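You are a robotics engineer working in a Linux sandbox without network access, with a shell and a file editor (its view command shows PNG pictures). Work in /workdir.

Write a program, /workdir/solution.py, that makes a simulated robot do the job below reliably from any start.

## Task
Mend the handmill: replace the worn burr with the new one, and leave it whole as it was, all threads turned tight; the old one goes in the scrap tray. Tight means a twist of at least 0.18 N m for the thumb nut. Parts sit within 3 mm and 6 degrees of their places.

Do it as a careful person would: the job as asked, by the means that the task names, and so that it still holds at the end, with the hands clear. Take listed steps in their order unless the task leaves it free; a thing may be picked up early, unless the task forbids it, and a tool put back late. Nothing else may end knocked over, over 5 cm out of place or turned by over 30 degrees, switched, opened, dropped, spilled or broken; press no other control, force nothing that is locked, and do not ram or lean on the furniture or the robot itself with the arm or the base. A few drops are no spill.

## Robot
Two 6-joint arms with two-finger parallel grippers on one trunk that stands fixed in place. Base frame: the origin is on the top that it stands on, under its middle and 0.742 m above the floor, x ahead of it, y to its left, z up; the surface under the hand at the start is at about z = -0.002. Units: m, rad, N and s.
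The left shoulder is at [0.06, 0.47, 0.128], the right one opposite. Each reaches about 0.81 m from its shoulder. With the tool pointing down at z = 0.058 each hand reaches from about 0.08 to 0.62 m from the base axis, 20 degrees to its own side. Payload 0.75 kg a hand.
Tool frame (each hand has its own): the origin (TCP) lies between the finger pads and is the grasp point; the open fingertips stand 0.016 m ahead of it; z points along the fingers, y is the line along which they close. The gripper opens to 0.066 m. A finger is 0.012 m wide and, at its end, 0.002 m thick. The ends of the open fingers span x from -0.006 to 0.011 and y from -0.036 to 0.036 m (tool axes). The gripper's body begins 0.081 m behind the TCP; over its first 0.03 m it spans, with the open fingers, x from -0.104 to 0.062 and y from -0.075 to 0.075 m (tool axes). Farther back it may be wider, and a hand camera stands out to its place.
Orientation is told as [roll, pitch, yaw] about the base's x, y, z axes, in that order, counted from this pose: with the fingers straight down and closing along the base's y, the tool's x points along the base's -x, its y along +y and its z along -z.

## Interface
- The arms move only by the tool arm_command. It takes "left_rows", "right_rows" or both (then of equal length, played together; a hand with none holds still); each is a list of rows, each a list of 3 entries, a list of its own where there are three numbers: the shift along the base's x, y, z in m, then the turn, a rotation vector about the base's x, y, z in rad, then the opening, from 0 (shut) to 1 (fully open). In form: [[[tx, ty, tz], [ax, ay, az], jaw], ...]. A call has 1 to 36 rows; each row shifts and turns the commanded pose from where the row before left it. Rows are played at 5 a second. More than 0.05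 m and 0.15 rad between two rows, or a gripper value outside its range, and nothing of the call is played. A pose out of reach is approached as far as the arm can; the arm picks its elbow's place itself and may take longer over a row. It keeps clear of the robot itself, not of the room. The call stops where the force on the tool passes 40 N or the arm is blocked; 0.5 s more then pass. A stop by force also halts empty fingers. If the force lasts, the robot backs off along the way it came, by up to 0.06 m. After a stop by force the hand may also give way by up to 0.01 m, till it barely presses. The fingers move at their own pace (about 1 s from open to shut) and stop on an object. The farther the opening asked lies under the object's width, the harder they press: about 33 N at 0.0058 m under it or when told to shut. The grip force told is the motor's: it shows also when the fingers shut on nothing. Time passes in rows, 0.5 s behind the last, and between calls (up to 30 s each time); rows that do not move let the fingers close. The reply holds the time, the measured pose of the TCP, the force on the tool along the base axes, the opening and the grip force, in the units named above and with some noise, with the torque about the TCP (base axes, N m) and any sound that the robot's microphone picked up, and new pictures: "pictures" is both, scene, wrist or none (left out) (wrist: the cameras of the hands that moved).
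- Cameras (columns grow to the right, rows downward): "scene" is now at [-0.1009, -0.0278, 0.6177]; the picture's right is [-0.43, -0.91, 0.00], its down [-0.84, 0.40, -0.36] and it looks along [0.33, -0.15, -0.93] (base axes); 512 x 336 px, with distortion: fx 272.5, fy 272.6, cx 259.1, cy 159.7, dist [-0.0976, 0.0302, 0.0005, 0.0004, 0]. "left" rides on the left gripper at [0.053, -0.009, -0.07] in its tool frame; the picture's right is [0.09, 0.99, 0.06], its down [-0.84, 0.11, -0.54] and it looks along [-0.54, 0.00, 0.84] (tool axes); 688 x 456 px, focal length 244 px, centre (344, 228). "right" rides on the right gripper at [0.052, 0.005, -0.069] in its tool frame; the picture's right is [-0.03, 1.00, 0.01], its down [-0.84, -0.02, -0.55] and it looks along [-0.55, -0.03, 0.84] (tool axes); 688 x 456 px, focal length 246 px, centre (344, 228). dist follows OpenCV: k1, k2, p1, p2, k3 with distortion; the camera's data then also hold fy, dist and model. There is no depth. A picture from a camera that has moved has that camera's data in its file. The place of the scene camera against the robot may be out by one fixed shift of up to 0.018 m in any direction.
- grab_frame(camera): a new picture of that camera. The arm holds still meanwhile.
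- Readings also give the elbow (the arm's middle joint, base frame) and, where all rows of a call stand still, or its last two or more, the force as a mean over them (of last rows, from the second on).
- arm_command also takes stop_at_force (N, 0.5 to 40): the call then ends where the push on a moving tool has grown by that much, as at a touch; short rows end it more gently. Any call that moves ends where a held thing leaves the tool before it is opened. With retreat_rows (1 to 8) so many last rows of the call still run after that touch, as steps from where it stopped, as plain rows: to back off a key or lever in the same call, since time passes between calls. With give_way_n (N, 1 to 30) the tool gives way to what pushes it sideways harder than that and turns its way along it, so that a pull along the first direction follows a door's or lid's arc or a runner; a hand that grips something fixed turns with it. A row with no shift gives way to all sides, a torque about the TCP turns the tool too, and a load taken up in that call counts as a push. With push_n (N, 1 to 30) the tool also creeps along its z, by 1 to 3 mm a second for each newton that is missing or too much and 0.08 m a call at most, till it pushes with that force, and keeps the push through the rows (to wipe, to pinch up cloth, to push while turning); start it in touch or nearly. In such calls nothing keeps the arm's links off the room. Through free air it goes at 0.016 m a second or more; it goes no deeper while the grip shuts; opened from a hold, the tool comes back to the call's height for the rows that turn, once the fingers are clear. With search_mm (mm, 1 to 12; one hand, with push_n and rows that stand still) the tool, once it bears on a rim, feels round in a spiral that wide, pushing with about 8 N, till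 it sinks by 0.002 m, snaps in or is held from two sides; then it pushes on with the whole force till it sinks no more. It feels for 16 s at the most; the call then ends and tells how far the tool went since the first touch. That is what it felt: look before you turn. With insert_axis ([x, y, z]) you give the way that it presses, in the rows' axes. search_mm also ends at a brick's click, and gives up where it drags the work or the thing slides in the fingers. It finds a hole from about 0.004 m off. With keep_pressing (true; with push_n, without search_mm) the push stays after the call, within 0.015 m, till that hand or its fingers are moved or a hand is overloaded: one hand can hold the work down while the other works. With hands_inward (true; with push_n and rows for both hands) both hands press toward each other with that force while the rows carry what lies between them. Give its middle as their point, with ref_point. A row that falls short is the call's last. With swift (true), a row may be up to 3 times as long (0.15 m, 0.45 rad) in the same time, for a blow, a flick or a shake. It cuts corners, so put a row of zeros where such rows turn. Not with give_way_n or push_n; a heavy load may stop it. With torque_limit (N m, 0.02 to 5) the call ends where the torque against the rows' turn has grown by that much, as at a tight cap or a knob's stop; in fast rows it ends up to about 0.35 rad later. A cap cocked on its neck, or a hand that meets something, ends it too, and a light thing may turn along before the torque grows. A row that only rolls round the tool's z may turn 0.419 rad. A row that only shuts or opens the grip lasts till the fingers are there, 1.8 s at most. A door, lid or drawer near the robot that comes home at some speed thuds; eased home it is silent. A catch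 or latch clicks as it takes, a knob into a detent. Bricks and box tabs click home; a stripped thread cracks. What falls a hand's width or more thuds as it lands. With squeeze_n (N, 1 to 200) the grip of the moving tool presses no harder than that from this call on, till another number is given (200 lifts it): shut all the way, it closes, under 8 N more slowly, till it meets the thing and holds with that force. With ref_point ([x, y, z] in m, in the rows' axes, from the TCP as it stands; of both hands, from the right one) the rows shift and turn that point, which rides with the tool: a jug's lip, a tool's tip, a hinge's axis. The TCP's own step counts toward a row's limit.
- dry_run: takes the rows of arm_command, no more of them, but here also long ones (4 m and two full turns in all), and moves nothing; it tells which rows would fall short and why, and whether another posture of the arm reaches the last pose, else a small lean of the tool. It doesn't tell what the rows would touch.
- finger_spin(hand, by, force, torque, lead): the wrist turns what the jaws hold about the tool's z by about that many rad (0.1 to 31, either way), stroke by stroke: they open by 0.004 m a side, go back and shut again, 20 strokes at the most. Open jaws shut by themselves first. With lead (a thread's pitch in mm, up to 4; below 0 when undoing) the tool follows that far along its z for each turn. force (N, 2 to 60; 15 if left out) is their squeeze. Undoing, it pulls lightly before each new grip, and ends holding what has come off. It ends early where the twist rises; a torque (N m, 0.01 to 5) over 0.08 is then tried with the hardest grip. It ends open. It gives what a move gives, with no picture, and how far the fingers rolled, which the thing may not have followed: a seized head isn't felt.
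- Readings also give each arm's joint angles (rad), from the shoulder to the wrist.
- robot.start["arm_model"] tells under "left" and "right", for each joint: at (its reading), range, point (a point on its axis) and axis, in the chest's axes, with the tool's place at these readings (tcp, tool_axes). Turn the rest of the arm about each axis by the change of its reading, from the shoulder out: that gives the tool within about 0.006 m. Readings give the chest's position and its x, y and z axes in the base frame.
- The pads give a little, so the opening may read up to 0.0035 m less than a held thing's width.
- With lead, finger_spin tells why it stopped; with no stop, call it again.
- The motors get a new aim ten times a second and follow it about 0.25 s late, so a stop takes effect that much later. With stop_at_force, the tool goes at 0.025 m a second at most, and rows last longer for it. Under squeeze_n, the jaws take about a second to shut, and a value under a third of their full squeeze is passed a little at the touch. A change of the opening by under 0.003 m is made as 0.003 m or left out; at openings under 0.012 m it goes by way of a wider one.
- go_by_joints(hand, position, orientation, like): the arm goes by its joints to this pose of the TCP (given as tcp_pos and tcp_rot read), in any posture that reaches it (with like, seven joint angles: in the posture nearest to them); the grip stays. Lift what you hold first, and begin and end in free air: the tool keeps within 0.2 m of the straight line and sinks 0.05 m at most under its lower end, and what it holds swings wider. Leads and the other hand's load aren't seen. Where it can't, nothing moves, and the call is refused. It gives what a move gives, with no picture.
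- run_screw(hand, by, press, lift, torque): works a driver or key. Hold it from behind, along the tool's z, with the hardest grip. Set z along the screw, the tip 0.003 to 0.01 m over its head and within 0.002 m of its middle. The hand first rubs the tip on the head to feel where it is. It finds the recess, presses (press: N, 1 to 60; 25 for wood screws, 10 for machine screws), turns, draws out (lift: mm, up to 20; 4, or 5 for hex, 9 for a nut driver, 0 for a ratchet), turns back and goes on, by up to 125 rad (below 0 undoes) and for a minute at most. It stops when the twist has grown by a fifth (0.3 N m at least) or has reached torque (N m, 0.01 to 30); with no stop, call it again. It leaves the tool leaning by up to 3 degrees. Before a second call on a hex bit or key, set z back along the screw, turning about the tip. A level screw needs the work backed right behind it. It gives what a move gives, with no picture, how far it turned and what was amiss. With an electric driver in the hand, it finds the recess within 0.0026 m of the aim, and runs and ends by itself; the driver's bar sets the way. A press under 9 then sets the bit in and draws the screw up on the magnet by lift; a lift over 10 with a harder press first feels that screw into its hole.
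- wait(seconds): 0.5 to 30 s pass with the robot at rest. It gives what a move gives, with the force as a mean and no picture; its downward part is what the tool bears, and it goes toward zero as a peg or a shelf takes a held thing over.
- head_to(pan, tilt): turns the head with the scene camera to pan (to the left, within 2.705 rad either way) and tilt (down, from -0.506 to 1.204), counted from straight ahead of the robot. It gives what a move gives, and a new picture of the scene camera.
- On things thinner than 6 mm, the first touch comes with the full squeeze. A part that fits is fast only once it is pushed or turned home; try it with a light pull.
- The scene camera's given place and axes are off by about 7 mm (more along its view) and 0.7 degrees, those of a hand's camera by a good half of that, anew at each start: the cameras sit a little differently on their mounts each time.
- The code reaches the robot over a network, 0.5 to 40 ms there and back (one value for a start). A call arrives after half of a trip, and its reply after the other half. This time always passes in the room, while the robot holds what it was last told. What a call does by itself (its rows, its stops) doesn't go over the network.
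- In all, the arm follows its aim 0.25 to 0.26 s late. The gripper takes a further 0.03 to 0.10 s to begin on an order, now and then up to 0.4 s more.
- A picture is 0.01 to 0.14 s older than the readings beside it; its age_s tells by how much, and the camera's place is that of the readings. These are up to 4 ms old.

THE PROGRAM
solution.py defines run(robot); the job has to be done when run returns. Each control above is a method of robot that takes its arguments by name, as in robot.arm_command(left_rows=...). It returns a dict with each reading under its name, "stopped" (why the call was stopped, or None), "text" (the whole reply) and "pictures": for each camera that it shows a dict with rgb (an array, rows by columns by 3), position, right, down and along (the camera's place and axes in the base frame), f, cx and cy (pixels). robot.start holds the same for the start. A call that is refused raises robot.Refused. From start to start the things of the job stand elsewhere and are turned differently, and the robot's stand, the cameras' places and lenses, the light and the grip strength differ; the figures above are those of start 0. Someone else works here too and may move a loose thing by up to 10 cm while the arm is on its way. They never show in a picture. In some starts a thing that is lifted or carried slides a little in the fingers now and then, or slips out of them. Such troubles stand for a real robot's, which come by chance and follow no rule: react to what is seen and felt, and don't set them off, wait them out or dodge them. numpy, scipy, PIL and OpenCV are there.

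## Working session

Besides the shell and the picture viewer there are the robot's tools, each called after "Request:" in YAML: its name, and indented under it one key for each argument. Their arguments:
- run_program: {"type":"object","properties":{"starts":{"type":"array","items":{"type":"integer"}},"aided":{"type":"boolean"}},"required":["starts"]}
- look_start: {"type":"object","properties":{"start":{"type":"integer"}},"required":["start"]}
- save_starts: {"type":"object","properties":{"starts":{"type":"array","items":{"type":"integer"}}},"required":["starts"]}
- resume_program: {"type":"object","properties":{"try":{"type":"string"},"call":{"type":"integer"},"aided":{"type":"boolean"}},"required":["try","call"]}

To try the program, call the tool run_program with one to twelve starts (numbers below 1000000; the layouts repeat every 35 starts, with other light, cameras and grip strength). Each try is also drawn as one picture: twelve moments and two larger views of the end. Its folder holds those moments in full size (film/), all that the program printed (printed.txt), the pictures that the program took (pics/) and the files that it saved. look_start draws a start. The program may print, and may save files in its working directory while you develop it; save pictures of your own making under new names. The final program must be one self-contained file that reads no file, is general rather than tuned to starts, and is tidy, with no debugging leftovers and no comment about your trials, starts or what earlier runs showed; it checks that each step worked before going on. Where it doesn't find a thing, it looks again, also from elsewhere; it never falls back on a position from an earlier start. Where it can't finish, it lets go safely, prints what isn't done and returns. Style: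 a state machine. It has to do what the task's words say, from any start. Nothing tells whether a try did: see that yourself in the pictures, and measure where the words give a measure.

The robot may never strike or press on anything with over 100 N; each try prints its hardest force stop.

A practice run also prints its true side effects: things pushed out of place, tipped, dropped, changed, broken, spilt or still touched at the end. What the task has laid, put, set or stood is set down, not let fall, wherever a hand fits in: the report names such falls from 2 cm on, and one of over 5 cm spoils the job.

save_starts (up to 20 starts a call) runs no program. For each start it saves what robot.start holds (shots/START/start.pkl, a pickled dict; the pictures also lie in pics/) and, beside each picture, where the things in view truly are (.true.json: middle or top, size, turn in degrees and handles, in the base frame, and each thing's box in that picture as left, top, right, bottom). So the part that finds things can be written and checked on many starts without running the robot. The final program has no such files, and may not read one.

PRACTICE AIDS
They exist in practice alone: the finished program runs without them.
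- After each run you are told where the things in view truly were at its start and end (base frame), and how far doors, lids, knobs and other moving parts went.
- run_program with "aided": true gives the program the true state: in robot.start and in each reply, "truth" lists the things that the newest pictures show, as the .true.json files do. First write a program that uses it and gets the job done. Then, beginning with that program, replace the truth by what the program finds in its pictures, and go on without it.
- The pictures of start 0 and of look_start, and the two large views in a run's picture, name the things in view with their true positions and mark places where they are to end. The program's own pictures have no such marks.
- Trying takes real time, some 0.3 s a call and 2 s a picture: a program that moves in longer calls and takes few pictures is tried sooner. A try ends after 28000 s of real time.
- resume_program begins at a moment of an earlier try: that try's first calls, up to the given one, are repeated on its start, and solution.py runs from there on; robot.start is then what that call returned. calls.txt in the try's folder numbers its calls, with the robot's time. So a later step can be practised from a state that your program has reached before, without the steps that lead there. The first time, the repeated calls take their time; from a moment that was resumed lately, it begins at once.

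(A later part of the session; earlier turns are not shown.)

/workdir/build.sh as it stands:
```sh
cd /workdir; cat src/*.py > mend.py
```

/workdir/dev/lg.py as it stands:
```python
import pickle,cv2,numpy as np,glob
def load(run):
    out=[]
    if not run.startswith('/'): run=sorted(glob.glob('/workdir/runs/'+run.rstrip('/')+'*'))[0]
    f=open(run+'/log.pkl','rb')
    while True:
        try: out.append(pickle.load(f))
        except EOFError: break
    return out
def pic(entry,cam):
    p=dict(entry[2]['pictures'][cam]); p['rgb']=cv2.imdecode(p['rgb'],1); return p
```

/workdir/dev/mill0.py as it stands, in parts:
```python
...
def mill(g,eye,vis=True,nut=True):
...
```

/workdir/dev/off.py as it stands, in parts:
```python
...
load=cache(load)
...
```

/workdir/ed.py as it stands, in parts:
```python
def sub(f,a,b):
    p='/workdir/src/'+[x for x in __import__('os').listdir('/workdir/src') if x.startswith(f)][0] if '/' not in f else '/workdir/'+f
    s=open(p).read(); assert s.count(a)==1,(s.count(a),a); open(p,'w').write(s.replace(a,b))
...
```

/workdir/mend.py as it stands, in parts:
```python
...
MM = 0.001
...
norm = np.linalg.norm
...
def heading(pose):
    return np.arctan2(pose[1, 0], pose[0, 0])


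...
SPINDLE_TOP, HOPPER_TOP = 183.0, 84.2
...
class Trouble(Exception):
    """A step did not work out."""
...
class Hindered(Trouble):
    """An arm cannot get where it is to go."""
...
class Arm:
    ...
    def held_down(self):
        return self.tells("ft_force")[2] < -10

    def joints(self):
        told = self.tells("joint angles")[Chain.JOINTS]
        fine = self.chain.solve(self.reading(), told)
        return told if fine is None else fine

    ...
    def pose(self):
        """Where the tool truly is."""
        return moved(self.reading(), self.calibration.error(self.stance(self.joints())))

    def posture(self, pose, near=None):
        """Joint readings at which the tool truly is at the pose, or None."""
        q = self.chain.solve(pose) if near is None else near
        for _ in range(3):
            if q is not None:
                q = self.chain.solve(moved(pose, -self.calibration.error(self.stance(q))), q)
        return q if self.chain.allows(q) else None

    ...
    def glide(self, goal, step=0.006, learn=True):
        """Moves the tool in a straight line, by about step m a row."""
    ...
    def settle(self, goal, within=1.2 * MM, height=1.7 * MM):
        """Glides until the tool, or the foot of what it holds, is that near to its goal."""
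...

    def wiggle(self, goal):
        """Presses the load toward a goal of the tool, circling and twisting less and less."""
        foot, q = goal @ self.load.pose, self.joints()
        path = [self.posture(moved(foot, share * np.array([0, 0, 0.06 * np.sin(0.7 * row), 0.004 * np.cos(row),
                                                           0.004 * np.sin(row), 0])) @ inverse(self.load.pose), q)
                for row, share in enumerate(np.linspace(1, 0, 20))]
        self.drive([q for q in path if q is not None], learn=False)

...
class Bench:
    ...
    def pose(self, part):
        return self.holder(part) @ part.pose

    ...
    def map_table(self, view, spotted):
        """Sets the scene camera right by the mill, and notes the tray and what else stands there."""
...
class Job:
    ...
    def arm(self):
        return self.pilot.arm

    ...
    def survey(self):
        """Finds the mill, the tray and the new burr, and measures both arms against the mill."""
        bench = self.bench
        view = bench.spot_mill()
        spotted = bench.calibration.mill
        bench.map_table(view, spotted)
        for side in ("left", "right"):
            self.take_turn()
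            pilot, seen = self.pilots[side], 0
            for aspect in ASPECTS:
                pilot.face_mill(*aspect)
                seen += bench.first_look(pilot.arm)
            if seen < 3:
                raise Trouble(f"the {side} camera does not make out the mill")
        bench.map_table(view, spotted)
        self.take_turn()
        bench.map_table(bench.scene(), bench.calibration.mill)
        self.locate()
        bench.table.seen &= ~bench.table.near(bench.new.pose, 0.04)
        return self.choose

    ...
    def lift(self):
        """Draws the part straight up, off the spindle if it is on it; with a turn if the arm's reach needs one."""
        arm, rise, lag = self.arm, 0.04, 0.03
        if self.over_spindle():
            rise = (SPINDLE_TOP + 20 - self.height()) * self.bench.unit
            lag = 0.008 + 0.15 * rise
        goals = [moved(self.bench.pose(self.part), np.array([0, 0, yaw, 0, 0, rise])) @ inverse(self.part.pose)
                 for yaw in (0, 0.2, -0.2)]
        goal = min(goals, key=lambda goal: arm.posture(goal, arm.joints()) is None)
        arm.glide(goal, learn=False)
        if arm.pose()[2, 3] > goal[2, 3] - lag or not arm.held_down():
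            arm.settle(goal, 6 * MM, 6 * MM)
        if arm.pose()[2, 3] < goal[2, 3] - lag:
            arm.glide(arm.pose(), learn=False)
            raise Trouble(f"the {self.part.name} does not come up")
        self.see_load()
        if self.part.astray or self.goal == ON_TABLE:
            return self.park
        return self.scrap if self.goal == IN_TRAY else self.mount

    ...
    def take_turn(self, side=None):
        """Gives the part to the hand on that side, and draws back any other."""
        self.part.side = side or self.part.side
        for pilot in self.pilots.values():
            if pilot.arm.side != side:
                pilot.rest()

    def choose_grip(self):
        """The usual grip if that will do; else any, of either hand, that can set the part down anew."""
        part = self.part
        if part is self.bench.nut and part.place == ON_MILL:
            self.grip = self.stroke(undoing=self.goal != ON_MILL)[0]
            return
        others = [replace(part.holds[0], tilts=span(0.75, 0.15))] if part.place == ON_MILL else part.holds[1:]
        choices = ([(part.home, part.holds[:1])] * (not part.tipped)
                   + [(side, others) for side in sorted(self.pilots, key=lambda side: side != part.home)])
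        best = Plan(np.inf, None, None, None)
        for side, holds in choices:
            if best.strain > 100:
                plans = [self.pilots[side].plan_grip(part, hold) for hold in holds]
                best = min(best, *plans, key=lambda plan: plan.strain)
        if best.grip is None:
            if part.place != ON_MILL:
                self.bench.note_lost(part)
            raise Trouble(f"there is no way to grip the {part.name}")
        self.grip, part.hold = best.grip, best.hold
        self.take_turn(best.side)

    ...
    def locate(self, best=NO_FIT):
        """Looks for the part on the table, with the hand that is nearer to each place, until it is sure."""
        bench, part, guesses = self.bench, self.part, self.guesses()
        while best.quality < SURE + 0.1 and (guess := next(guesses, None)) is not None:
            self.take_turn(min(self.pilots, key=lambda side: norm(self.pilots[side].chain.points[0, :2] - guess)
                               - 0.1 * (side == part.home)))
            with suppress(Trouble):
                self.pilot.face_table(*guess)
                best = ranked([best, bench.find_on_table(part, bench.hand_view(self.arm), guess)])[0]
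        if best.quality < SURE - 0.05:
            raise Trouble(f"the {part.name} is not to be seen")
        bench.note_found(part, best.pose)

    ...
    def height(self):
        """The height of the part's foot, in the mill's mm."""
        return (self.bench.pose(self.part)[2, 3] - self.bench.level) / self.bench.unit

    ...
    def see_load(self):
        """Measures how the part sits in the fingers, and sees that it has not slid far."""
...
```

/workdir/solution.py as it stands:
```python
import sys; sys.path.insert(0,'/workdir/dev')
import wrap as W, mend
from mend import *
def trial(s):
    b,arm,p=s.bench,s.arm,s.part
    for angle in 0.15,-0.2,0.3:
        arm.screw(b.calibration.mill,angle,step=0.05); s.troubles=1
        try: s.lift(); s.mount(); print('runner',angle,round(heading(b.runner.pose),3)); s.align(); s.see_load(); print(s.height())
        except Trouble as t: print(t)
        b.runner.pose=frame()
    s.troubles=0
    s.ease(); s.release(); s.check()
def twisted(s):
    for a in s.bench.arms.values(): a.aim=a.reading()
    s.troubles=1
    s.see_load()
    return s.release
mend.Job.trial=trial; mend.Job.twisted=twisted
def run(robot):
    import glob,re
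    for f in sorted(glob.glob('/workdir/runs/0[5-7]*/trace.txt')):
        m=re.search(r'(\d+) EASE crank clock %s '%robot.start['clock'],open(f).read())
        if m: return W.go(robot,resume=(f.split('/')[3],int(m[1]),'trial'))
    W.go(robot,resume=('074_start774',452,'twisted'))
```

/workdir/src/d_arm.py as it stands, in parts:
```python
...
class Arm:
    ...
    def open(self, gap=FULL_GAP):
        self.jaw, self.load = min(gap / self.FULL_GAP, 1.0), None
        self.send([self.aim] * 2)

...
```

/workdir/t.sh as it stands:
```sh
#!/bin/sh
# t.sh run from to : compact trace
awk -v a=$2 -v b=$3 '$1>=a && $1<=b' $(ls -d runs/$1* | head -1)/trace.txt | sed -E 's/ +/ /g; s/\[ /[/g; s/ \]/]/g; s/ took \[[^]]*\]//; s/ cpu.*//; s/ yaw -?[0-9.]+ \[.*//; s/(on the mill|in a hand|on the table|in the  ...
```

```bash
cd /workdir && cat src/b_parts.py; cat runs/074_start774/printed.txt; grep -n "MOUNT thumb" runs/074_start774/trace.txt
```

```text
# ---------------------------------------------------------------------------- the mill

SPINDLE_TOP, HOPPER_TOP = 183.0, 84.2
PROPPED = 0.18    # the lean of a hopper whose foot stands partly on another part, rad
MILL_BASE = placed(
    Board(oblong(75.1, 68.2, 0), oblong(75.1, 68.2, 8.3)),
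    Block(square(53.6, 8.3), square(53.6, 62.0)),
    Board(square(58.8, 61.2), square(58.8, 63.6)),
    Turned((46.5, 63.6), (46.5, 67.2), (44.5, 69.5), (30.1, 69.5), (30.1, 73.3), (27, 76.5), (0, 76.5),
           faint=(2, 5)),
    Block(square(7.3, 76.5), square(7.3, 81.3)),
    Block(square(7.3, 81.3), square(6.1, 85.0)),
    Turned((3.8, 85.0), (3.8, 182.0), (2.8, SPINDLE_TOP), (0, SPINDLE_TOP), faint=(0, 1)))
BURR = placed(
    Turned((0, 0), (27.1, 0), (27.1, 12.4), (9, 12.4), faint=(3,)),
    Hole(square(8.1, 0), square(8.1, 12.4)))
RUNNER = placed(
    Turned((0, 0), (27.2, 0), (27.2, 8.0), (11.7, 13.0), (11.7, 72.5), (0, 72.5)),
    Block(square(6.8, 72.5), square(6.8, 82.2)),
    Block(square(6.8, 82.2), square(5.4, 84.1)),
    Turned((4.6, 84.1)))
HOPPER = placed(
    Turned((30.7, 0), (34.9, 0), (34.9, 34.6), (22.8, 44.3), (22.8, 52.9), (45.4, 69.7), (45.4, HOPPER_TOP),
           (42.4, HOPPER_TOP), (42.4, 71.8), (19.2, 54.1), (0, 44.0)))
CRANK = (placed(Turned((0, 0), (14.5, 0), (14.5, 12.5), (8, 12.5), (8, 0), faint=(3, 4)),
                Hole(square(7.1, 0), square(7.1, 12.5)))
         + placed(Board(oblong(41, 6.7, 0), oblong(41, 6.7, 4.7)), x=50.5)
         + placed(Turned((5.7, 4.7), (5.7, 11.2), (10.5, 16.8), (11.9, 32.2), (10.8, 41.1), (0, 44.5),
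                         faint=(1, 3)), x=82.9))
NUT = placed(Turned((0, 0), (4.1, 0), (9.5, 0), (9.5, 5.3), (14.5, 5.3), (14.5, 14.3), (13.7, 15.5), (4.1, 15.5),
                    (0, 15.5)))

ON_MILL, SLACK, IN_HAND, ON_TABLE = "on the mill", "slack on its thread", "in a hand", "on the table"
IN_TRAY, LODGED, LOST = "in the scrap tray", "lodged beside the spindle", "not found"


@dataclass
class Hold:
    """A way to grip a part, from several sides round an upright line through it. Lengths are in mm."""
    width: float              # what lies between the pads
    tips: tuple               # where the middle of the fingertips goes, from the foot of the line
    tilts: list               # how far the fingers may point forward from the line, rad
    sides: tuple = circle(24)
    x: float = 0.0            # where the line is
    beyond: float = 0.0       # how much farther the tips go, the way the fingers point
    play: float = 17.0        # how much wider the fingers are opened

    @property
    def opening(self):
        return min(self.width + self.play, 66) * MM


@dataclass(eq=False)
class Part:
    """A loose part of the mill. Lengths are in the mm of its pieces."""
    name: str
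    home: str                 # the side of the hand that takes it off the mill and puts it back
    pieces: list
    bulk: tuple               # upright columns that it fills: x, radius and top
    ways: int                 # how many ways round it fits
    seat: float               # height of its foot on the mill
    gates: tuple              # heights of its foot where it has to slip over something
    rests: tuple              # the turns about its x at which it can come to rest, rad
    holds: tuple              # the usual way to grip it, then others for when it has strayed
    nooks: tuple = ()         # where on the mill it can lodge: radius and height of its middle, most slant
    landmark: bool = False    # it still sits exactly as the maker put it
    missed: tuple = ()        # the places where it has been dropped or looked for in vain
    tipped: float = 0.0       # the one of its rests in which it was seen last
    hold: Hold = None         # the one of its holds that is in use
    side: str = "right"       # the side of the hand that works on it now
    place: str = ON_MILL
    pose: np.ndarray = field(default_factory=frame)    # against its seat, the tool or the room

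    def __post_init__(self):
        self.hold = self.holds[0]

    @property
    def astray(self):
        """It has to be set down anew before its usual hold will do."""
        return self.hold is not self.holds[0]


def make_parts():
    burr = dict(pieces=BURR, bulk=((0, 27, 12.4),), ways=4, seat=76.5, gates=(SPINDLE_TOP, 85), rests=(0, np.pi / 2),
                nooks=((33, 82, 0.3), (43, 78, 0.3), (53, 73, 0.3)),
                holds=(Hold(54.2, (3.5, 0, 5.8), [0.68]), Hold(54.2, (0, 0, 6.2), span(2.4, 0.2), beyond=5)))
    return (Part("thumb nut", "left", NUT, bulk=((0, 14.4, 15.5),), ways=12,
                 seat=174.1, gates=(SPINDLE_TOP,), rests=(0, np.pi / 2, np.pi), nooks=((23, 143, 3),),
                 holds=(Hold(28.8, (-1.5, 0, 4.5), [0.0]),
                        Hold(28.8, (0, 0, 9.6), span(3.12, 0.12), circle(12), beyond=5.5, play=11))),
            Part("crank", "left", CRANK, bulk=((0, 14.5, 12.5), (40, 14.5, 5), (83, 12, 44.5)), ways=1,
                 seat=161.7, gates=(SPINDLE_TOP, 173), rests=(0, 1.4, -1.4),
                 holds=(Hold(13.4, (0, 0, -2), [0.2], circle(2), x=27),
                        Hold(23.4, (0, 0, 27), span(1.5, 0.15), circle(12), x=82.9, beyond=8),
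                        Hold(29.0, (0, 0, 6.2), span(0.9, 0.15), circle(2), beyond=6))),
            Part("hopper", "left", HOPPER, bulk=((0, 45.4, HOPPER_TOP),), ways=12,
                 seat=69.5, gates=(SPINDLE_TOP, 98, 78), rests=(0, 1.42, np.pi, PROPPED), landmark=True,
                 holds=(Hold(3.0, (0, 44, 74), [0.35], circle(24)[1::2]),
                        Hold(4.0, (0, 44, 80), span(0.9, 0.15), beyond=7),
                        Hold(4.2, (0, 32.8, 6), [2.3, 2.45, -2.3, -2.45], beyond=10))),
            Part("runner", "right", RUNNER, bulk=((0, 27, 13), (0, 12, 84.1)), ways=4,
                 seat=88.9, gates=(SPINDLE_TOP, 97), rests=(0, 1.82), landmark=True,
                 holds=(Hold(23.0, (4, 0, 44), [0.5]), Hold(23.0, (0, 0, 42), span(1.8, 0.15), beyond=9))),
            Part("worn burr", "right", landmark=True, **burr),
            Part("new burr", "right", place=LOST, **burr))


class Trouble(Exception):
    """A step did not work out."""


class Slipped(Trouble):
    """The part is no longer in the fingers."""


class Hindered(Trouble):
    """An arm cannot get where it is to go."""


Trouble: the crank does not sit on the shaft.
Trouble: the crank does not sit on the shaft.
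Trouble: the crank does not sit on the shaft.
Trouble: the crank does not sit on the shaft.
Trouble: the thumb nut has not caught its thread.
Trouble: the left arm cannot reach there.
Trouble: the left arm cannot reach there.
The thumb nut took a twist of 0.35 N m.
The handmill is mended.
503:602 MOUNT thumb nut clock 947.7 cpu 91 wall 870
518:617 MOUNT thumb nut clock 976.0 cpu 92 wall 899
525:620 MOUNT thumb nut clock 978.7 cpu 93 wall 902
581:681 MOUNT thumb nut clock 1140.7 cpu 156 wall 1067
```

```bash
cd /workdir && ./t.sh 074 598 700 | cut -c1-140; cat > /tmp/r2.py <<'E'
import sys; sys.path.insert(0,'/workdir/dev')
from off import *
import glob
np.set_printoptions(precision=3,suppress=True,linewidth=190)
jobs=pickle.load(open('/tmp/jobs.pkl','rb'))
print(type(jobs))
for k,job in (jobs.items() if isinstance(jobs,dict) else enumerate(jobs)):
    m=job.bench.calibration.mill
    print(k,m[:3,3],round(norm(m[:2,3]-[.06,.47]),3),round(norm(m[:2,3]-[.06,-.47]),3),round(np.degrees(heading(m))))
E
python3 /tmp/r2.py
```

```text
598 settle 1 [1. -0.1 -2. -0.2 0.1 0.1]
599 shut 0.0287 32.8
599 LIFT thumb nut clock 944.6
600 push [8.3 5.1 -6.7 -1.6 3.3 -2.3] F [-0.1 -1. -3.8] h 36.5
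601 settle 1 [5.2 5.6 -8.7 -1.2 2.2 -1.3]
602 thumb nut q0.74 d [-1. 5.9 2.4 -0. 0.1 0.2] [1.6 0.2 19.8] r[-179.6 -0.4 134.9] ERR [1.1 -1.3 -0.9] yaw 8 tilt 1/1
602 slide thumb nut [-0.4 10.3 -2.4 -0.4 0.2 -0.3]
602 MOUNT thumb nut clock 947.7
606 settle 1 [-0.7 4. 3.3 0.6 0.5 0.6]
607 thumb nut q0.69 d [-3.4 2.1 -0.8 0.1 0.1 -0.1] [1.5 0.1 19.8] r[-179.4 -0.5 134.9] ERR [-0.4 0.6 -0.3] yaw 8 tilt 0/1
607 slide thumb nut [-1.9 14. -1.5 -0.5 0.1 -0.2]
610 settle 3 [1.2 1.9 1.4 -0.5 0.1 0.3]
611 push [-15. -3.9 1.4 -0.3 -0.8 7.7] F [0.3 -8.8 7.5] h 183.5
611 START_THREAD thumb nut clock 964.5
612 screw False q6 -1.719 twist 0.08 gap 0.0281 [0.6 0.2 20.] [-1.7 7. -2.5]
613 push [-7.5 19. -7.8 -2.1 -1.9 1.] F [-2.2 9.2 -5.1] h 194.8
613 RECOVER thumb nut clock 972.9
613 LIFT thumb nut clock 972.9
614 push [-11.3 18.9 -5.5 -3.4 -1.9 0.4] F [-2.2 9.3 -4.9] h 203.4
616 settle 2 [-0.2 7. -1. -0.7 -0.8 -2.1]
617 thumb nut q0.75 d [8.6 -87.9 6.1 -0.9 -0. 0.1] [0.6 0.1 19.8] r[-175.9 -4.2 134.5] ERR [-0.8 -0.7 -0.6] yaw -3 tilt 3/3
617 slide thumb nut [2.4 102.4 -6.5 -1.8 0.1 -0.4]
617 MOUNT thumb nut clock 976.0
617 RECOVER thumb nut clock 976.0
617 LIFT thumb nut clock 976.0
618 push [-2. -0. 0.1 0.4 -0.6 -3.5] F [0.6 -5.2 1.5] h 199.6
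619 settle 1 [-2. -0. 0.1 0.4 -0.6 -3.5]
620 thumb nut q0.79 d [2.8 -2.7 1.8 0.1 0.1 0.] [0.7 0.1 19.7] r[-175.9 -4.4 134.4] ERR [-0.3 -0.3 -1.] yaw -3 tilt 4/3
620 slide thumb nut [5. 105.2 -8.2 -1.8 0.1 -0.4]
620 MOUNT thumb nut clock 978.7
620 RECOVER thumb nut clock 978.7
620 LIFT thumb nut clock 978.7
621 push [7.9 0.1 -0.3 -0.6 2.3 -0.4] F [-1.2 5.1 -4.5] h 202.6
622 settle 1 [-2. -2. 0.1 0.1 2. 4.2]
623 thumb nut q0.79 d [2.4 -6.3 1.7 0.3 0.1 0.3] [1. 0. 19.5] r[-175.7 -4.8 134.3] ERR [0.1 -0.3 -1.1] yaw -3 tilt 4/3
623 slide thumb nut [2. 6.5 -1.7 0.3 -0. -0.3]
623 PARK thumb nut clock 981.1
627 thumb nut q0.80 d [-3.2 -8.5 2.1 0.3 -0.2 -0.2] [0.7 0.1 19.7] r[-175.9 -4.3 134.2] ERR [-0.5 -2.4 0.1] yaw -2 tilt 1/1
627 slide thumb nut [-1.9 -1.8 -3.5 -0. 0. -0.]
632 settle 5 [3.3 0.9 -2.4 -0.3 1. -0.3]
633 push [-3.6 2.6 -2.1 -0.3 -1.9 0.4] F [-0.4 -0.3 1.1] h 5.3
634 push [-3.7 2.5 -1.1 -0.6 -1.7 0.3] F [1.1 -1. 1.7] h 2.8
635 push [-6.5 2.7 -1.4 -0.6 -1.8 0.7] F [0. -0.6 0.7] h 0.7
636 push [-6.5 2.6 2.6 -0.5 -1.8 2.3] F [-0.2 0.2 10.1] h -0.2
637 push [-6.5 2.6 2.6 -0.4 -2.1 4.8] F [-2.1 3.2 10.8] h -0.2
638 push [-9.4 1.2 3.5 -0.4 -2.3 7.1] F [-0.8 5.4 17.9] h -0.4
639 push [5.7 1.2 0.4 -0.1 0.9 0.1] F [-0.3 0.3 -1.7] h -0.3
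639 RELEASE thumb nut clock 1012.5
640 push [2.7 -3. -0.5 0.4 0.5 0.1] F [-0.1 2.1 -0.5] h -0.1
642 push [5.9 1.1 6.5 0.6 0.8 -1.6] F [0.9 -0.6 -3.1] h -0.1
642 SEEK thumb nut clock 1016.3
649 lodged 0.45 [121.9 -46.5 149.9] 1 ([0.125, 0.122, 0.005], 0)
649 face left 0.12 0.119
651 cand thumb nut [(0.52, array([120.2, 119.8, -2.7]), 0)] ([0.125, 0.122, 0.005], 0)
651 cand thumb nut [(0.51, array([120.1, 125.1, 4.5]), 92), (0.46, array([120. , 104.7, 0.8]), 82)] ([0.125, 0.122, 0.005], 0)
651 cand thumb nut [(0.51, array([120.1, 125.1, 4.5]), 92), (0.46, array([120. , 104.7, 0.8]), 82)] ([0.125, 0.122, 0.005], 0)
653 face right 0.282 -0.423
656 cand thumb nut [(0.21, array([406.4, -570.9, -2.3]), 0)] ([0.125, 0.122, 0.005], 0)
656 cand thumb nut [(0.51, array([243.1, -449.4, 12.7]), 85), (0.5, array([251.1, -450.3, 11.7]), 83)] ([0.125, 0.122, 0.005], 0)
656 cand thumb nut [(0.34, array([195.7, -346.1, 6.3]), 87), (0.34, array([207.2, -345.3, 10.1]), 86)] ([0.125, 0.122, 0.005], 0)
657 face left 0.119 0.124
659 cand thumb nut [(0.58, array([120.2, 119.7, -3.2]), 0), (0.22, array([117. , 40.7, -3.9]), 0)] ([0.125, 0.122, 0.005], 0)
659 cand thumb nut [(0.52, array([117.3, 106.5, 3.6]), 86), (0.52, array([117.7, 105.7, 2.5]), 86)] ([0.125, 0.122, 0.005], 0)
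659 cand thumb nut [(0.52, array([117.7, 105.7, 2.5]), 86), (0.5, array([117.7, 105.3, 1.8]), 86)] ([0.125, 0.122, 0.005], 0)
659 face left 0.427 0.146
663 cand thumb nut [] ([0.125, 0.122, 0.005], 0)
663 cand thumb nut [] ([0.125, 0.122, 0.005], 0)
663 cand thumb nut [] ([0.125, 0.122, 0.005], 0)
666 cand thumb nut [(0.21, array([112.3, 120.3, -4.]), 0)] ([0.125, 0.122, 0.005], 0)
666 face left 0.112 0.12
668 cand thumb nut [(0.62, array([120.4, 120. , -2.6]), 0), (0.22, array([203.5, 30.8, -4.1]), 0)] ([0.125, 0.122, 0.005], 0)
668 cand thumb nut [(0.48, array([120.2, 122.9, 0.6]), 92), (0.46, array([123.5, 106.2, 3.3]), 86)] ([0.125, 0.122, 0.005], 0)
668 cand thumb nut [(0.46, array([123.5, 106.2, 3.3]), 86), (0.45, array([124.1, 106.5, 3.]), 86)] ([0.125, 0.122, 0.005], 0)
668 APPROACH thumb nut clock 1114.0
672 thumb nut q0.68 d [-4.4 1.9 -0. -0.6 -0.6 -1.3] [119.9 119.4 -3.9] r[0. 0. 11.4] ERR [-0.6 -2.4 -0.7] yaw 9 tilt 0/0
672 TAKE thumb nut clock 1131.0
673 settle 1 [-3.2 2.6 -1.5 0.9 -1. 0.2]
675 thumb nut q0.73 d [2.5 -1.7 -0.1 0.2 0.2 -0.1] [120.1 119.5 -3.9] r[0.2 -0.1 11.4] ERR [-0.5 -2.2 -0.8] yaw 9 tilt 0/0
677 settle 2 [-0.1 0.3 3.6 0.4 0.4 -1.]
678 shut 0.0287 32.9
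678 LIFT thumb nut clock 1137.4
679 push [12.9 5.7 1.2 -1.3 4. -4.9] F [-0.9 0.9 -4.3] h 33.9
680 settle 1 [13.9 3.7 -0.7 -0.8 3.5 -3.9]
681 thumb nut q0.74 d [-5. -1.8 1.6 0.1 0. 0.1] [1.4 0.2 19.] r[179.7 0.4 135.1] ERR [-0.1 -1.5 -0.6] yaw 9 tilt 1/0
681 slide thumb nut [-1.2 -7.4 0.9 -0.5 0.2 -1.]
681 MOUNT thumb nut clock 1140.7
685 settle 1 [-1.9 -1.5 6.3 0.3 0.3 0.4]
686 thumb nut q0.73 d [-14.5 -0.7 0.3 0.1 -0. -0.2] [1.4 0.1 19.2] r[-179.8 -0.4 135.] ERR [0.3 0.4 -0.7] yaw 9 tilt 1/1
686 slide thumb nut [1.9 6.8 0.6 -0.5 0.1 -0.8]
688 settle 2 [-3.7 0.5 0.5 0.2 0.4 0.8]
689 push [-10.5 0.9 0.5 2. 0.4 6.5] F [2.2 -7.3 9.2] h 182.3
689 START_THREAD thumb nut clock 1157.5
690 screw False q6 -1.716 twist 0.15 gap 0.0287 [1.7 0. 17.5] [0.9 0.1 2.4]
691 push [9.5 18.3 -2.1 0.3 0. -10.9] F [-0.2 10.9 -11.8] h 181.5
692 push [-6.4 18. -1. 0.3 0.1 -0.] F [2.2 -8.8 5.] h 181.3
694 SCREW_DOWN thumb nut clock 1171.3
695 thumb nut q0.76 d [-8.7 1. 0.2 -0. -0.4 -0.2] [0.4 0. 7.3] r[-0. -0.5 0.] ERR [-0. -0.4 -1.] yaw 13 tilt 1/0
700 settle 5 [-0.5 2.6 -5.1 0.6 0.5 -0.8]
<class 'dict'>
31 [ 0.174  0.079 -0.013] 0.407 0.56 -95
26 [ 0.156  0.059 -0.005] 0.422 0.538 -92
28 [ 0.121  0.066 -0.003] 0.409 0.539 -94
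27 [ 0.19   0.058 -0.005] 0.432 0.544 -84
25 [ 0.156  0.053 -0.009] 0.428 0.532 -95
24 [ 0.161  0.042 -0.005] 0.44 0.522 -89
23 [ 0.157  0.064 -0.005] 0.418 0.542 -96
33 [ 0.156  0.059 -0.002] 0.422 0.537 -90
32 [ 0.149  0.07  -0.002] 0.41 0.547 -92
30 [ 0.195  0.023 -0.007] 0.467 0.511 -95
29 [ 0.179  0.05  -0.008] 0.436 0.534 -84
22 [ 0.198  0.054 -0.006] 0.438 0.542 -85
21 [ 0.164  0.049 -0.01 ] 0.434 0.529 -86
20 [ 0.137  0.076 -0.003] 0.401 0.552 -84
19 [ 0.124  0.078 -0.004] 0.397 0.552 -93
18 [ 0.174  0.053 -0.009] 0.432 0.535 -92
17 [ 0.151  0.075 -0.004] 0.405 0.552 -91
16 [ 0.187  0.082 -0.007] 0.408 0.567 -86
15 [ 0.164  0.073 -0.005] 0.41 0.553 -85
14 [ 0.195  0.025 -0.008] 0.466 0.513 -90
13 [ 0.148  0.063 -0.005] 0.417 0.54 -85
12 [ 0.194  0.057 -0.009] 0.434 0.544 -87
11 [ 0.192  0.042 -0.009] 0.448 0.529 -89
10 [ 0.192  0.099 -0.01 ] 0.394 0.584 -85
9 [ 0.195  0.062 -0.005] 0.429 0.549 -87
5 [ 0.199  0.044 -0.005] 0.448 0.532 -94
2 [ 0.122  0.08  -0.006] 0.395 0.553 -91
34 [ 0.173  0.051 -0.004] 0.434 0.534 -91
1 [ 0.146 -0.001 -0.006] 0.479 0.477 -84
3 [ 0.174  0.051 -0.003] 0.435 0.533 -85
8 [ 0.16   0.007 -0.009] 0.474 0.487 -86
```

```bash
cd /workdir && cat ed.py && python3 - <<'E'
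import sys; sys.path.insert(0,'/workdir')
from ed import *
sub('f','''        goal = min(goals, key=lambda goal: arm.posture(goal, arm.joints()) is None)
        arm.glide(goal, learn=False)
        if arm.pose()[2, 3] > goal[2, 3] - lag or not arm.held_down():
            arm.settle(goal, 6 * MM, 6 * MM)
        if arm.pose()[2, 3] < goal[2, 3] - lag:
            arm.glide(arm.pose(), learn=False)
            raise Trouble(f"the {self.part.name} does not come up")
        self.see_load()
''','''        goal = next((goal for goal in goals if arm.posture(goal, arm.joints()) is not None), None)
        if goal is None and self.height() < SPINDLE_TOP + 4:
            raise Hindered(f"the {arm.side} arm cannot reach any higher")
        if goal is not None and not arm.draw_up(goal, lag):
            raise Trouble(f"the {self.part.name} does not come up")
        self.see_load()
''')
sub('d','''    def wiggle(self, goal):
''','''    def draw_up(self, goal, lag):
        """Raises the tool to a goal. True if it lags no more than that under it; else the pull is eased."""
        self.glide(goal, learn=False)
        if self.pose()[2, 3] > goal[2, 3] - lag or not self.held_down():
            self.settle(goal, 6 * MM, 6 * MM)
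        if self.pose()[2, 3] > goal[2, 3] - lag:
            return True
        self.glide(self.pose(), learn=False)
        return False

    def wiggle(self, goal):
''')
sub('f','''        bench.map_table(view, spotted)
        self.take_turn()
''','''        bench.nut.home = self.nearer_side(bench.nut, bench.calibration.mill[:2, 3], 0.03)
        bench.map_table(view, spotted)
        self.take_turn()
''')
sub('f','''            self.take_turn(min(self.pilots, key=lambda side: norm(self.pilots[side].chain.points[0, :2] - guess)
                               - 0.1 * (side == part.home)))
''','''            self.take_turn(self.nearer_side(part, guess, 0.1))
''')
sub('f','''    def choose_grip(self):
''','''    def nearer_side(self, part, place, margin):
        """The side of the part's own hand, unless the other shoulder is nearer to a place by a margin."""
        return min(self.pilots, key=lambda side: norm(self.pilots[side].chain.points[0, :2] - place)
                   - margin * (side == part.home))

    def choose_grip(self):
''')
E
sh build.sh; awk 'length>120' mend.py
```

```text
def sub(f,a,b):
    p='/workdir/src/'+[x for x in __import__('os').listdir('/workdir/src') if x.startswith(f)][0] if '/' not in f else '/workdir/'+f
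    s=open(p).read(); assert s.count(a)==1,(s.count(a),a); open(p,'w').write(s.replace(a,b))
def between(f,a,z,b):
    p='/workdir/src/'+[x for x in __import__('os').listdir('/workdir/src') if x.startswith(f)][0] if '/' not in f else '/workdir/'+f
    s=open(p).read(); assert s.count(a)==1,(s.count(a),a); i=s.index(a); j=s.index(z,i+1); open(p,'w').write(s[:i]+b+s[j:])
```

Request:
resume_program:
  try: "072_start774"
  call: 529
  aided: true

```text
start 774: the program ran to its end; ended at 1524 s after 359 calls; force stops 0; side effects: none; picture: runs/086_start774/film.png
truly, at the start (base frame, m): new burr middle [0.236, -0.143, 0.003], turned -72.0 degrees; runner with its shaft middle [0.15, -0.031, 0.132], turned -96.0 degrees; brass hopper middle [0.15, -0.031, 0.112], turned -96.0 degrees; crank middle [0.146, -0.073, 0.184], turned -96.0 degrees; thumb nut middle [0.15, -0.031, 0.185], turned -26.0 degrees; scrap tray top [0.243, -0.382, 0.001], turned 81.0 degrees; sealed herb jar middle [0.463, -0.328, 0.074], turned -103.0 degrees; sealed herb jar middle [0.466, -0.458, 0.074], turned -111.0 degrees; scrap tray middle [0.243, -0.382, 0.008], turned 81.0 degrees; leaflet middle [0.426, 0.259, 0.124], turned -94.0 degrees; sealed herb jar middle [0.437, -0.582, 0.074], turned -81.0 degrees
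truly, at the end (base frame, m): runner with its shaft middle [0.15, -0.03, 0.132], turned -95.0 degrees; brass hopper middle [0.15, -0.031, 0.112], turned -96.0 degrees; crank middle [0.147, -0.071, 0.186], turned -96.0 degrees; thumb nut middle [0.15, -0.031, 0.184], turned -27.0 degrees; worn burr middle [0.246, -0.382, 0.007], turned -118.0 degrees; scrap tray top [0.243, -0.382, 0.001], turned 81.0 degrees; scrap tray middle [0.243, -0.382, 0.008], turned 81.0 degrees; leaflet middle [0.426, 0.259, 0.124], turned -94.0 degrees; sealed herb jar middle [0.463, -0.328, 0.074], turned -103.0 degrees; sealed herb jar middle [0.466, -0.458, 0.074], turned -111.0 degrees; sealed herb jar middle [0.437, -0.582, 0.074], turned -81.0 degrees
Trouble: the crank has slid in the fingers.
Trouble: the crank does not sit on the shaft.
Trouble: the left arm was held up: out of reach.
Trouble: the thumb nut has not caught its thread.
Trouble: the left arm cannot reach there.
Trouble: the left arm was held up: out of reach.
The thumb nut took a twist of 0.32 N m.
The handmill is mended.
```

```bash
cd /workdir && cat dev/sol_dev.py && cp dev/sol_dev.py solution.py; ./t.sh 086 60 135 | grep -v "settle\| mill l" | cut -c1-140 | head -70
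```

```text
import sys; sys.path.insert(0,'/workdir/dev')
import wrap
def run(robot): wrap.go(robot)
64 crank q0.84 d [-7.6 -2.4 -1.9 1. -1.6 0.2] [226.2 276.2 -3.3] r[0.2 -0.1 159.7] ERR [2.1 -2.2 -0.2] yaw -0 tilt 0/0
64 TAKE crank clock 1045.4
67 crank q0.81 d [-1.9 1.7 0.6 -0.3 0.2 -0.1] [225.9 276.4 -3.4] r[0.4 -0.2 159.7] ERR [1.9 -2. -0.3] yaw -0 tilt 0/0
69 push [0.2 3.1 -1.6 -1. 0.4 0.4] F [-1.1 0.3 1.1] h 0.3
70 push [1.6 1.4 -1. -0.5 0.1 1.8] F [-1.2 1. 7.8] h 0.3
71 push [-0.2 2.2 -0.6 -0.6 0. 4.2] F [-1.6 2.2 16.] h 0.3
72 push [0. 0. 0. 0. 0.1 0.2] F [3.7 -2.5 -0.9] h 0.3
73 shut 0.0128 33.4
73 LIFT crank clock 1055.2
74 push [4.6 1.5 -1.4 -1.5 1.5 -1.4] F [0. 0.5 -4.2] h 37.6
76 crank q0.78 d [3.3 2.9 1.3 0.3 -0.1 -0.2] [32.2 0.1 11.2] r[-179.8 -11.2 179.9] ERR [2.7 -2.4 0.7] yaw -0 tilt 1/0
76 slide crank [-3.6 -4.5 -1.2 1.8 0.1 3.2]
76 MOUNT crank clock 1058.3
80 runner q0.68 d [4.5 -1. 62.6 -0.8 -0.7 1.] [-0.2 -0.5 -0.2] r[-0. -0. 4.9] ERR [-0.5 0.2 -0.9] yaw -0 tilt 0/0
85 crank q0.73 d [3.1 -6.2 -1.3 0.1 0.1 0.1] [32.3 0.1 11.] r[-179.5 -11.4 180.] ERR [-0.6 0.1 -0.1] yaw -0 tilt 1/1
85 slide crank [-9.3 -1.3 1.2 1.9 0.2 3.1]
88 push [-0.6 -1.3 -2.2 -0.3 1.1 1.4] F [1.3 -10.5 1.4] h 172.4
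91 crank q0.68 d [-0.1 -1.9 0.3 0. 0. -0.] [32.3 0.2 11.] r[-179.3 -11.4 179.9] ERR [-0.6 -0.9 0.2] yaw -0 tilt 0/0
91 slide crank [-11.3 -1.3 1.3 2. 0.2 3.2]
94 push [2.5 0.5 -0.8 -0.4 -0.6 0.6] F [1.1 -9. 0.8] h 161.7
94 ALIGN crank clock 1084.2
95 screw False q6 -0.347 twist 0.08 gap 0.0128 [27.7 0.2 -9.7] [0.4 -8.1 1.2]
96 screw False q6 -0.297 twist -0.10 gap 0.0128 [27.6 0.3 -10.] [0.7 -3.6 -1.3]
96 EASE crank clock 1086.2
97 crank q0.76 d [68. 3.2 0.8 -0. 0.2 5.6] [31.3 0.1 5.5] r[-179.8 -15.3 179.9] ERR [-0.8 -0.8 0.1] yaw 0 tilt 4/4
97 slide crank [-2.7 66.2 -1.8 1.6 0.1 -0.6]
97 RECOVER crank clock 1086.2
97 LIFT crank clock 1086.2
98 push [3. 1.5 -5.1 -0.7 1.6 1.2] F [-2.5 8.6 -3.8] h 204.3
100 crank q0.66 d [-7.6 3.1 -0.2 -0.1 -0.2 -0.5] [31.2 0. 6.] r[-180. -14.8 179.9] ERR [-0.5 -0.3 0.4] yaw -0 tilt 3/4
100 slide crank [2.4 -7.9 -0.2 -0.2 -0.1 0.3]
100 PARK crank clock 1089.6
105 crank q0.72 d [1.3 4.9 1.9 -0. 0. 0.] [31.2 -0. 5.9] r[179.8 -14.8 179.8] ERR [0.4 -1.4 0.3] yaw 0 tilt 0/0
105 slide crank [6.8 -7.4 -3.4 -0.2 -0. 0.2]
113 push [-4. -1.7 -5.7 0. -1.5 2.] F [-0.4 0.6 1.5] h 8.7
114 push [-5.4 -3.4 -5.2 -0.1 -2. 2.9] F [-0.5 -0.3 1.7] h 7.1
115 push [-6.2 -1. -6.8 0.9 -2.3 2.5] F [-1. 1.9 9.5] h 4.3
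116 push [-11.8 -3.9 -0.7 0.9 -2.9 5.] F [0.6 7.2 19.6] h 4.1
117 push [1.1 -5.4 2.5 0. 0. 0.1] F [-0.3 2.1 2.4] h 4.2
117 RELEASE crank clock 1113.2
118 push [-4.3 -1. 1.6 0.5 -1. 0.1] F [0.1 -0.7 -0.6] h 4.2
120 push [-0.7 -0.9 -11.5 0.1 -1.9 -0.] F [-0.6 0.3 -3.5] h 4.2
120 SEEK crank clock 1117.0
120 face left 0.114 0.154
123 cand crank [(0.86, array([121.6, 197.2, -3.]), 0), (0.33, array([103. , 74.4, -0.2]), 0)] ([0.118, 0.159, 0.02], 0)
123 APPROACH crank clock 1120.6
126 crank q0.81 d [-4.7 4.5 -0.5 -0.2 0.1 -0.1] [121.4 197.3 -3.1] r[-0.1 -0.3 -101.2] ERR [0. -1.7 0.2] yaw -0 tilt 0/0
126 TAKE crank clock 1124.9
129 crank q0.78 d [0.7 -0.4 1.1 0.1 -0.3 0.] [121.5 197. -3.] r[-0.1 -0.3 -101.1] ERR [0.2 -2. 0.2] yaw -0 tilt 0/0
131 push [-2. 4. 1.5 -1.7 2. -0.7] F [-1.5 -0.8 4.7] h 0.7
132 push [-2.4 2. 3.9 -1.4 1.9 1.8] F [-1.8 4.8 9.] h 0.7
133 push [-2.4 2. 3.9 -1.4 1.9 4.3] F [-3.6 7.7 16.9] h 0.7
134 push [-1.4 3.5 -2.7 -0.3 0.3 0.1] F [0.6 -4.1 0.7] h 0.7
135 shut 0.013 33.1
135 LIFT crank clock 1134.8
```

Request:
run_program:
  starts: [39,74,144,179]
  aided: true

```text
start 39: the program ran to its end; ended at 1094 s after 553 calls; force stops 0; side effects: the hand isn't clear of quern nut; picture: runs/087_start39/film.png
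truly, at the start (base frame, m): new burr middle [0.236, -0.143, 0.003], turned -72.0 degrees; runner with its shaft middle [0.15, -0.031, 0.132], turned -96.0 degrees; brass hopper middle [0.15, -0.031, 0.112], turned -96.0 degrees; crank middle [0.146, -0.073, 0.184], turned -96.0 degrees; thumb nut middle [0.15, -0.031, 0.185], turned -26.0 degrees; scrap tray top [0.243, -0.382, 0.001], turned 81.0 degrees; sealed herb jar middle [0.463, -0.329, 0.074], turned -103.0 degrees; scrap tray middle [0.243, -0.382, 0.008], turned 81.0 degrees; leaflet middle [0.426, 0.259, 0.124], turned -94.0 degrees; sealed herb jar middle [0.466, -0.458, 0.074], turned -111.0 degrees; sealed herb jar middle [0.437, -0.583, 0.074], turned -81.0 degrees
truly, at the end (base frame, m): runner with its shaft middle [0.15, -0.03, 0.132], turned -94.0 degrees; brass hopper middle [0.151, -0.032, 0.112], turned -97.0 degrees; crank middle [0.147, -0.073, 0.183], turned -94.0 degrees; thumb nut middle [0.15, -0.031, 0.191], turned -60.0 degrees; worn burr middle [0.24, -0.383, 0.007], turned -104.0 degrees; scrap tray top [0.243, -0.382, 0.001], turned 81.0 degrees; leaflet middle [0.426, 0.259, 0.124], turned -94.0 degrees; scrap tray middle [0.243, -0.382, 0.008], turned 81.0 degrees; sealed herb jar middle [0.463, -0.329, 0.074], turned -103.0 degrees
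Trouble: the runner is not where it was.
Trouble: the right arm was held up: out of reach.
Trouble: the right arm finds no clear way.
Trouble: the right arm finds no clear way.
Trouble: the right arm finds no clear way.
Trouble: the right arm finds no clear way.
Trouble: the right arm finds no clear way.
Trouble: the right arm finds no clear way.
Trouble: the right arm finds no clear way.
Trouble: the right arm finds no clear way.
Not done: putting the thumb nut on the mill; it is on the mill.

start 74: the program ran to its end; ended at 909 s after 514 calls; force stops 0; side effects: the hand isn't clear of quern crank; picture: runs/087_start74/film.png
truly, at the start (base frame, m): new burr middle [0.236, -0.143, 0.003], turned -72.0 degrees; runner with its shaft middle [0.15, -0.031, 0.132], turned -96.0 degrees; brass hopper middle [0.15, -0.031, 0.112], turned -96.0 degrees; crank middle [0.146, -0.073, 0.184], turned -96.0 degrees; thumb nut middle [0.15, -0.031, 0.185], turned -26.0 degrees; scrap tray top [0.243, -0.382, 0.001], turned 81.0 degrees; sealed herb jar middle [0.463, -0.329, 0.074], turned -103.0 degrees; scrap tray middle [0.243, -0.382, 0.008], turned 81.0 degrees; leaflet middle [0.426, 0.259, 0.124], turned -94.0 degrees; sealed herb jar middle [0.466, -0.458, 0.074], turned -111.0 degrees; sealed herb jar middle [0.437, -0.583, 0.074], turned -81.0 degrees
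truly, at the end (base frame, m): runner with its shaft middle [0.15, -0.031, 0.132], turned -94.0 degrees; brass hopper middle [0.15, -0.032, 0.112], turned -97.0 degrees; crank middle [0.148, -0.074, 0.183], turned -94.0 degrees; thumb nut middle [0.15, -0.031, 0.191], turned -48.0 degrees; worn burr middle [0.245, -0.383, 0.007], turned -120.0 degrees; scrap tray top [0.243, -0.382, 0.001], turned 81.0 degrees; leaflet middle [0.426, 0.259, 0.124], turned -94.0 degrees; scrap tray middle [0.243, -0.382, 0.008], turned 81.0 degrees; sealed herb jar middle [0.463, -0.329, 0.074], turned -103.0 degrees
Trouble: the worn burr slipped out of the fingers.
Trouble: the hopper is not where it was.
Trouble: the right arm was held up: out of reach.
Trouble: the right arm finds no clear way.
Trouble: the right arm finds no clear way.
Trouble: the right arm finds no clear way.
Trouble: the right arm finds no clear way.
Trouble: the right arm finds no clear way.
Trouble: the right arm finds no clear way.
Trouble: the right arm finds no clear way.
Trouble: the right arm finds no clear way.
Not done: putting the thumb nut on the mill; it is on the mill.

start 144: the program ran to its end; ended at 1054 s after 611 calls; force stops 0; side effects: the hand isn't clear of quern nut; picture: runs/087_start144/film.png
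truly, at the start (base frame, m): new burr middle [0.236, -0.143, 0.003], turned -72.0 degrees; runner with its shaft middle [0.15, -0.031, 0.132], turned -96.0 degrees; brass hopper middle [0.15, -0.031, 0.112], turned -96.0 degrees; crank middle [0.146, -0.073, 0.184], turned -96.0 degrees; thumb nut middle [0.15, -0.031, 0.185], turned -26.0 degrees; scrap tray top [0.243, -0.382, 0.001], turned 81.0 degrees; sealed herb jar middle [0.463, -0.329, 0.074], turned -103.0 degrees; scrap tray middle [0.243, -0.382, 0.008], turned 81.0 degrees; leaflet middle [0.426, 0.259, 0.124], turned -94.0 degrees; sealed herb jar middle [0.466, -0.458, 0.074], turned -111.0 degrees; sealed herb jar middle [0.437, -0.583, 0.074], turned -81.0 degrees
truly, at the end (base frame, m): runner with its shaft middle [0.15, -0.03, 0.132], turned -94.0 degrees; brass hopper middle [0.151, -0.032, 0.112], turned -97.0 degrees; crank middle [0.147, -0.073, 0.183], turned -94.0 degrees; thumb nut middle [0.15, -0.031, 0.191], turned 179.0 degrees; worn burr middle [0.244, -0.382, 0.007], turned -120.0 degrees; scrap tray top [0.243, -0.382, 0.001], turned 81.0 degrees; leaflet middle [0.426, 0.259, 0.124], turned -94.0 degrees; scrap tray middle [0.243, -0.382, 0.008], turned 81.0 degrees; sealed herb jar middle [0.463, -0.329, 0.074], turned -103.0 degrees
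Trouble: the thumb nut slipped out of the fingers.
Trouble: the thumb nut is not between the fingers.
Trouble: the thumb nut slipped out of the fingers.
Trouble: the runner slipped out of the fingers.
Trouble: the right arm was held up: out of reach.
Trouble: the right arm finds no clear way.
Trouble: the right arm finds no clear way.
Trouble: the right arm finds no clear way.
Trouble: the right arm finds no clear way.
Trouble: the right arm finds no clear way.
Trouble: the right arm finds no clear way.
Trouble: the right arm finds no clear way.
Trouble: the right arm finds no clear way.
Not done: putting the thumb nut on the mill; it is on the mill.

start 179: the program ran to its end; ended at 840 s after 483 calls; force stops 0; side effects: the hand isn't clear of quern crank; picture: runs/087_start179/film.png
truly, at the start (base frame, m): new burr middle [0.236, -0.143, 0.003], turned -72.0 degrees; runner with its shaft middle [0.15, -0.031, 0.132], turned -96.0 degrees; brass hopper middle [0.15, -0.031, 0.112], turned -96.0 degrees; crank middle [0.146, -0.073, 0.184], turned -96.0 degrees; thumb nut middle [0.15, -0.031, 0.185], turned -26.0 degrees; scrap tray top [0.243, -0.382, 0.001], turned 81.0 degrees; sealed herb jar middle [0.463, -0.329, 0.074], turned -103.0 degrees; scrap tray middle [0.243, -0.382, 0.008], turned 81.0 degrees; sealed herb jar middle [0.466, -0.458, 0.074], turned -111.0 degrees; leaflet middle [0.426, 0.259, 0.124], turned -94.0 degrees; sealed herb jar middle [0.437, -0.583, 0.074], turned -81.0 degrees
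truly, at the end (base frame, m): runner with its shaft middle [0.15, -0.031, 0.132], turned -95.0 degrees; brass hopper middle [0.151, -0.032, 0.112], turned -97.0 degrees; crank middle [0.147, -0.073, 0.183], turned -95.0 degrees; thumb nut middle [0.15, -0.031, 0.191], turned -14.0 degrees; worn burr middle [0.245, -0.383, 0.007], turned -120.0 degrees; scrap tray top [0.242, -0.383, 0.001], turned 81.0 degrees; leaflet middle [0.426, 0.259, 0.124], turned -94.0 degrees; scrap tray middle [0.242, -0.383, 0.008], turned 81.0 degrees; sealed herb jar middle [0.463, -0.329, 0.074], turned -103.0 degrees
Trouble: the right arm was held up: out of reach.
Trouble: the right arm finds no clear way.
Trouble: the right arm finds no clear way.
Trouble: the right arm finds no clear way.
Trouble: the right arm finds no clear way.
Trouble: the right arm finds no clear way.
Trouble: the right arm finds no clear way.
Trouble: the right arm finds no clear way.
Trouble: the right arm finds no clear way.
Not done: putting the thumb nut on the mill; it is on the mill.
```

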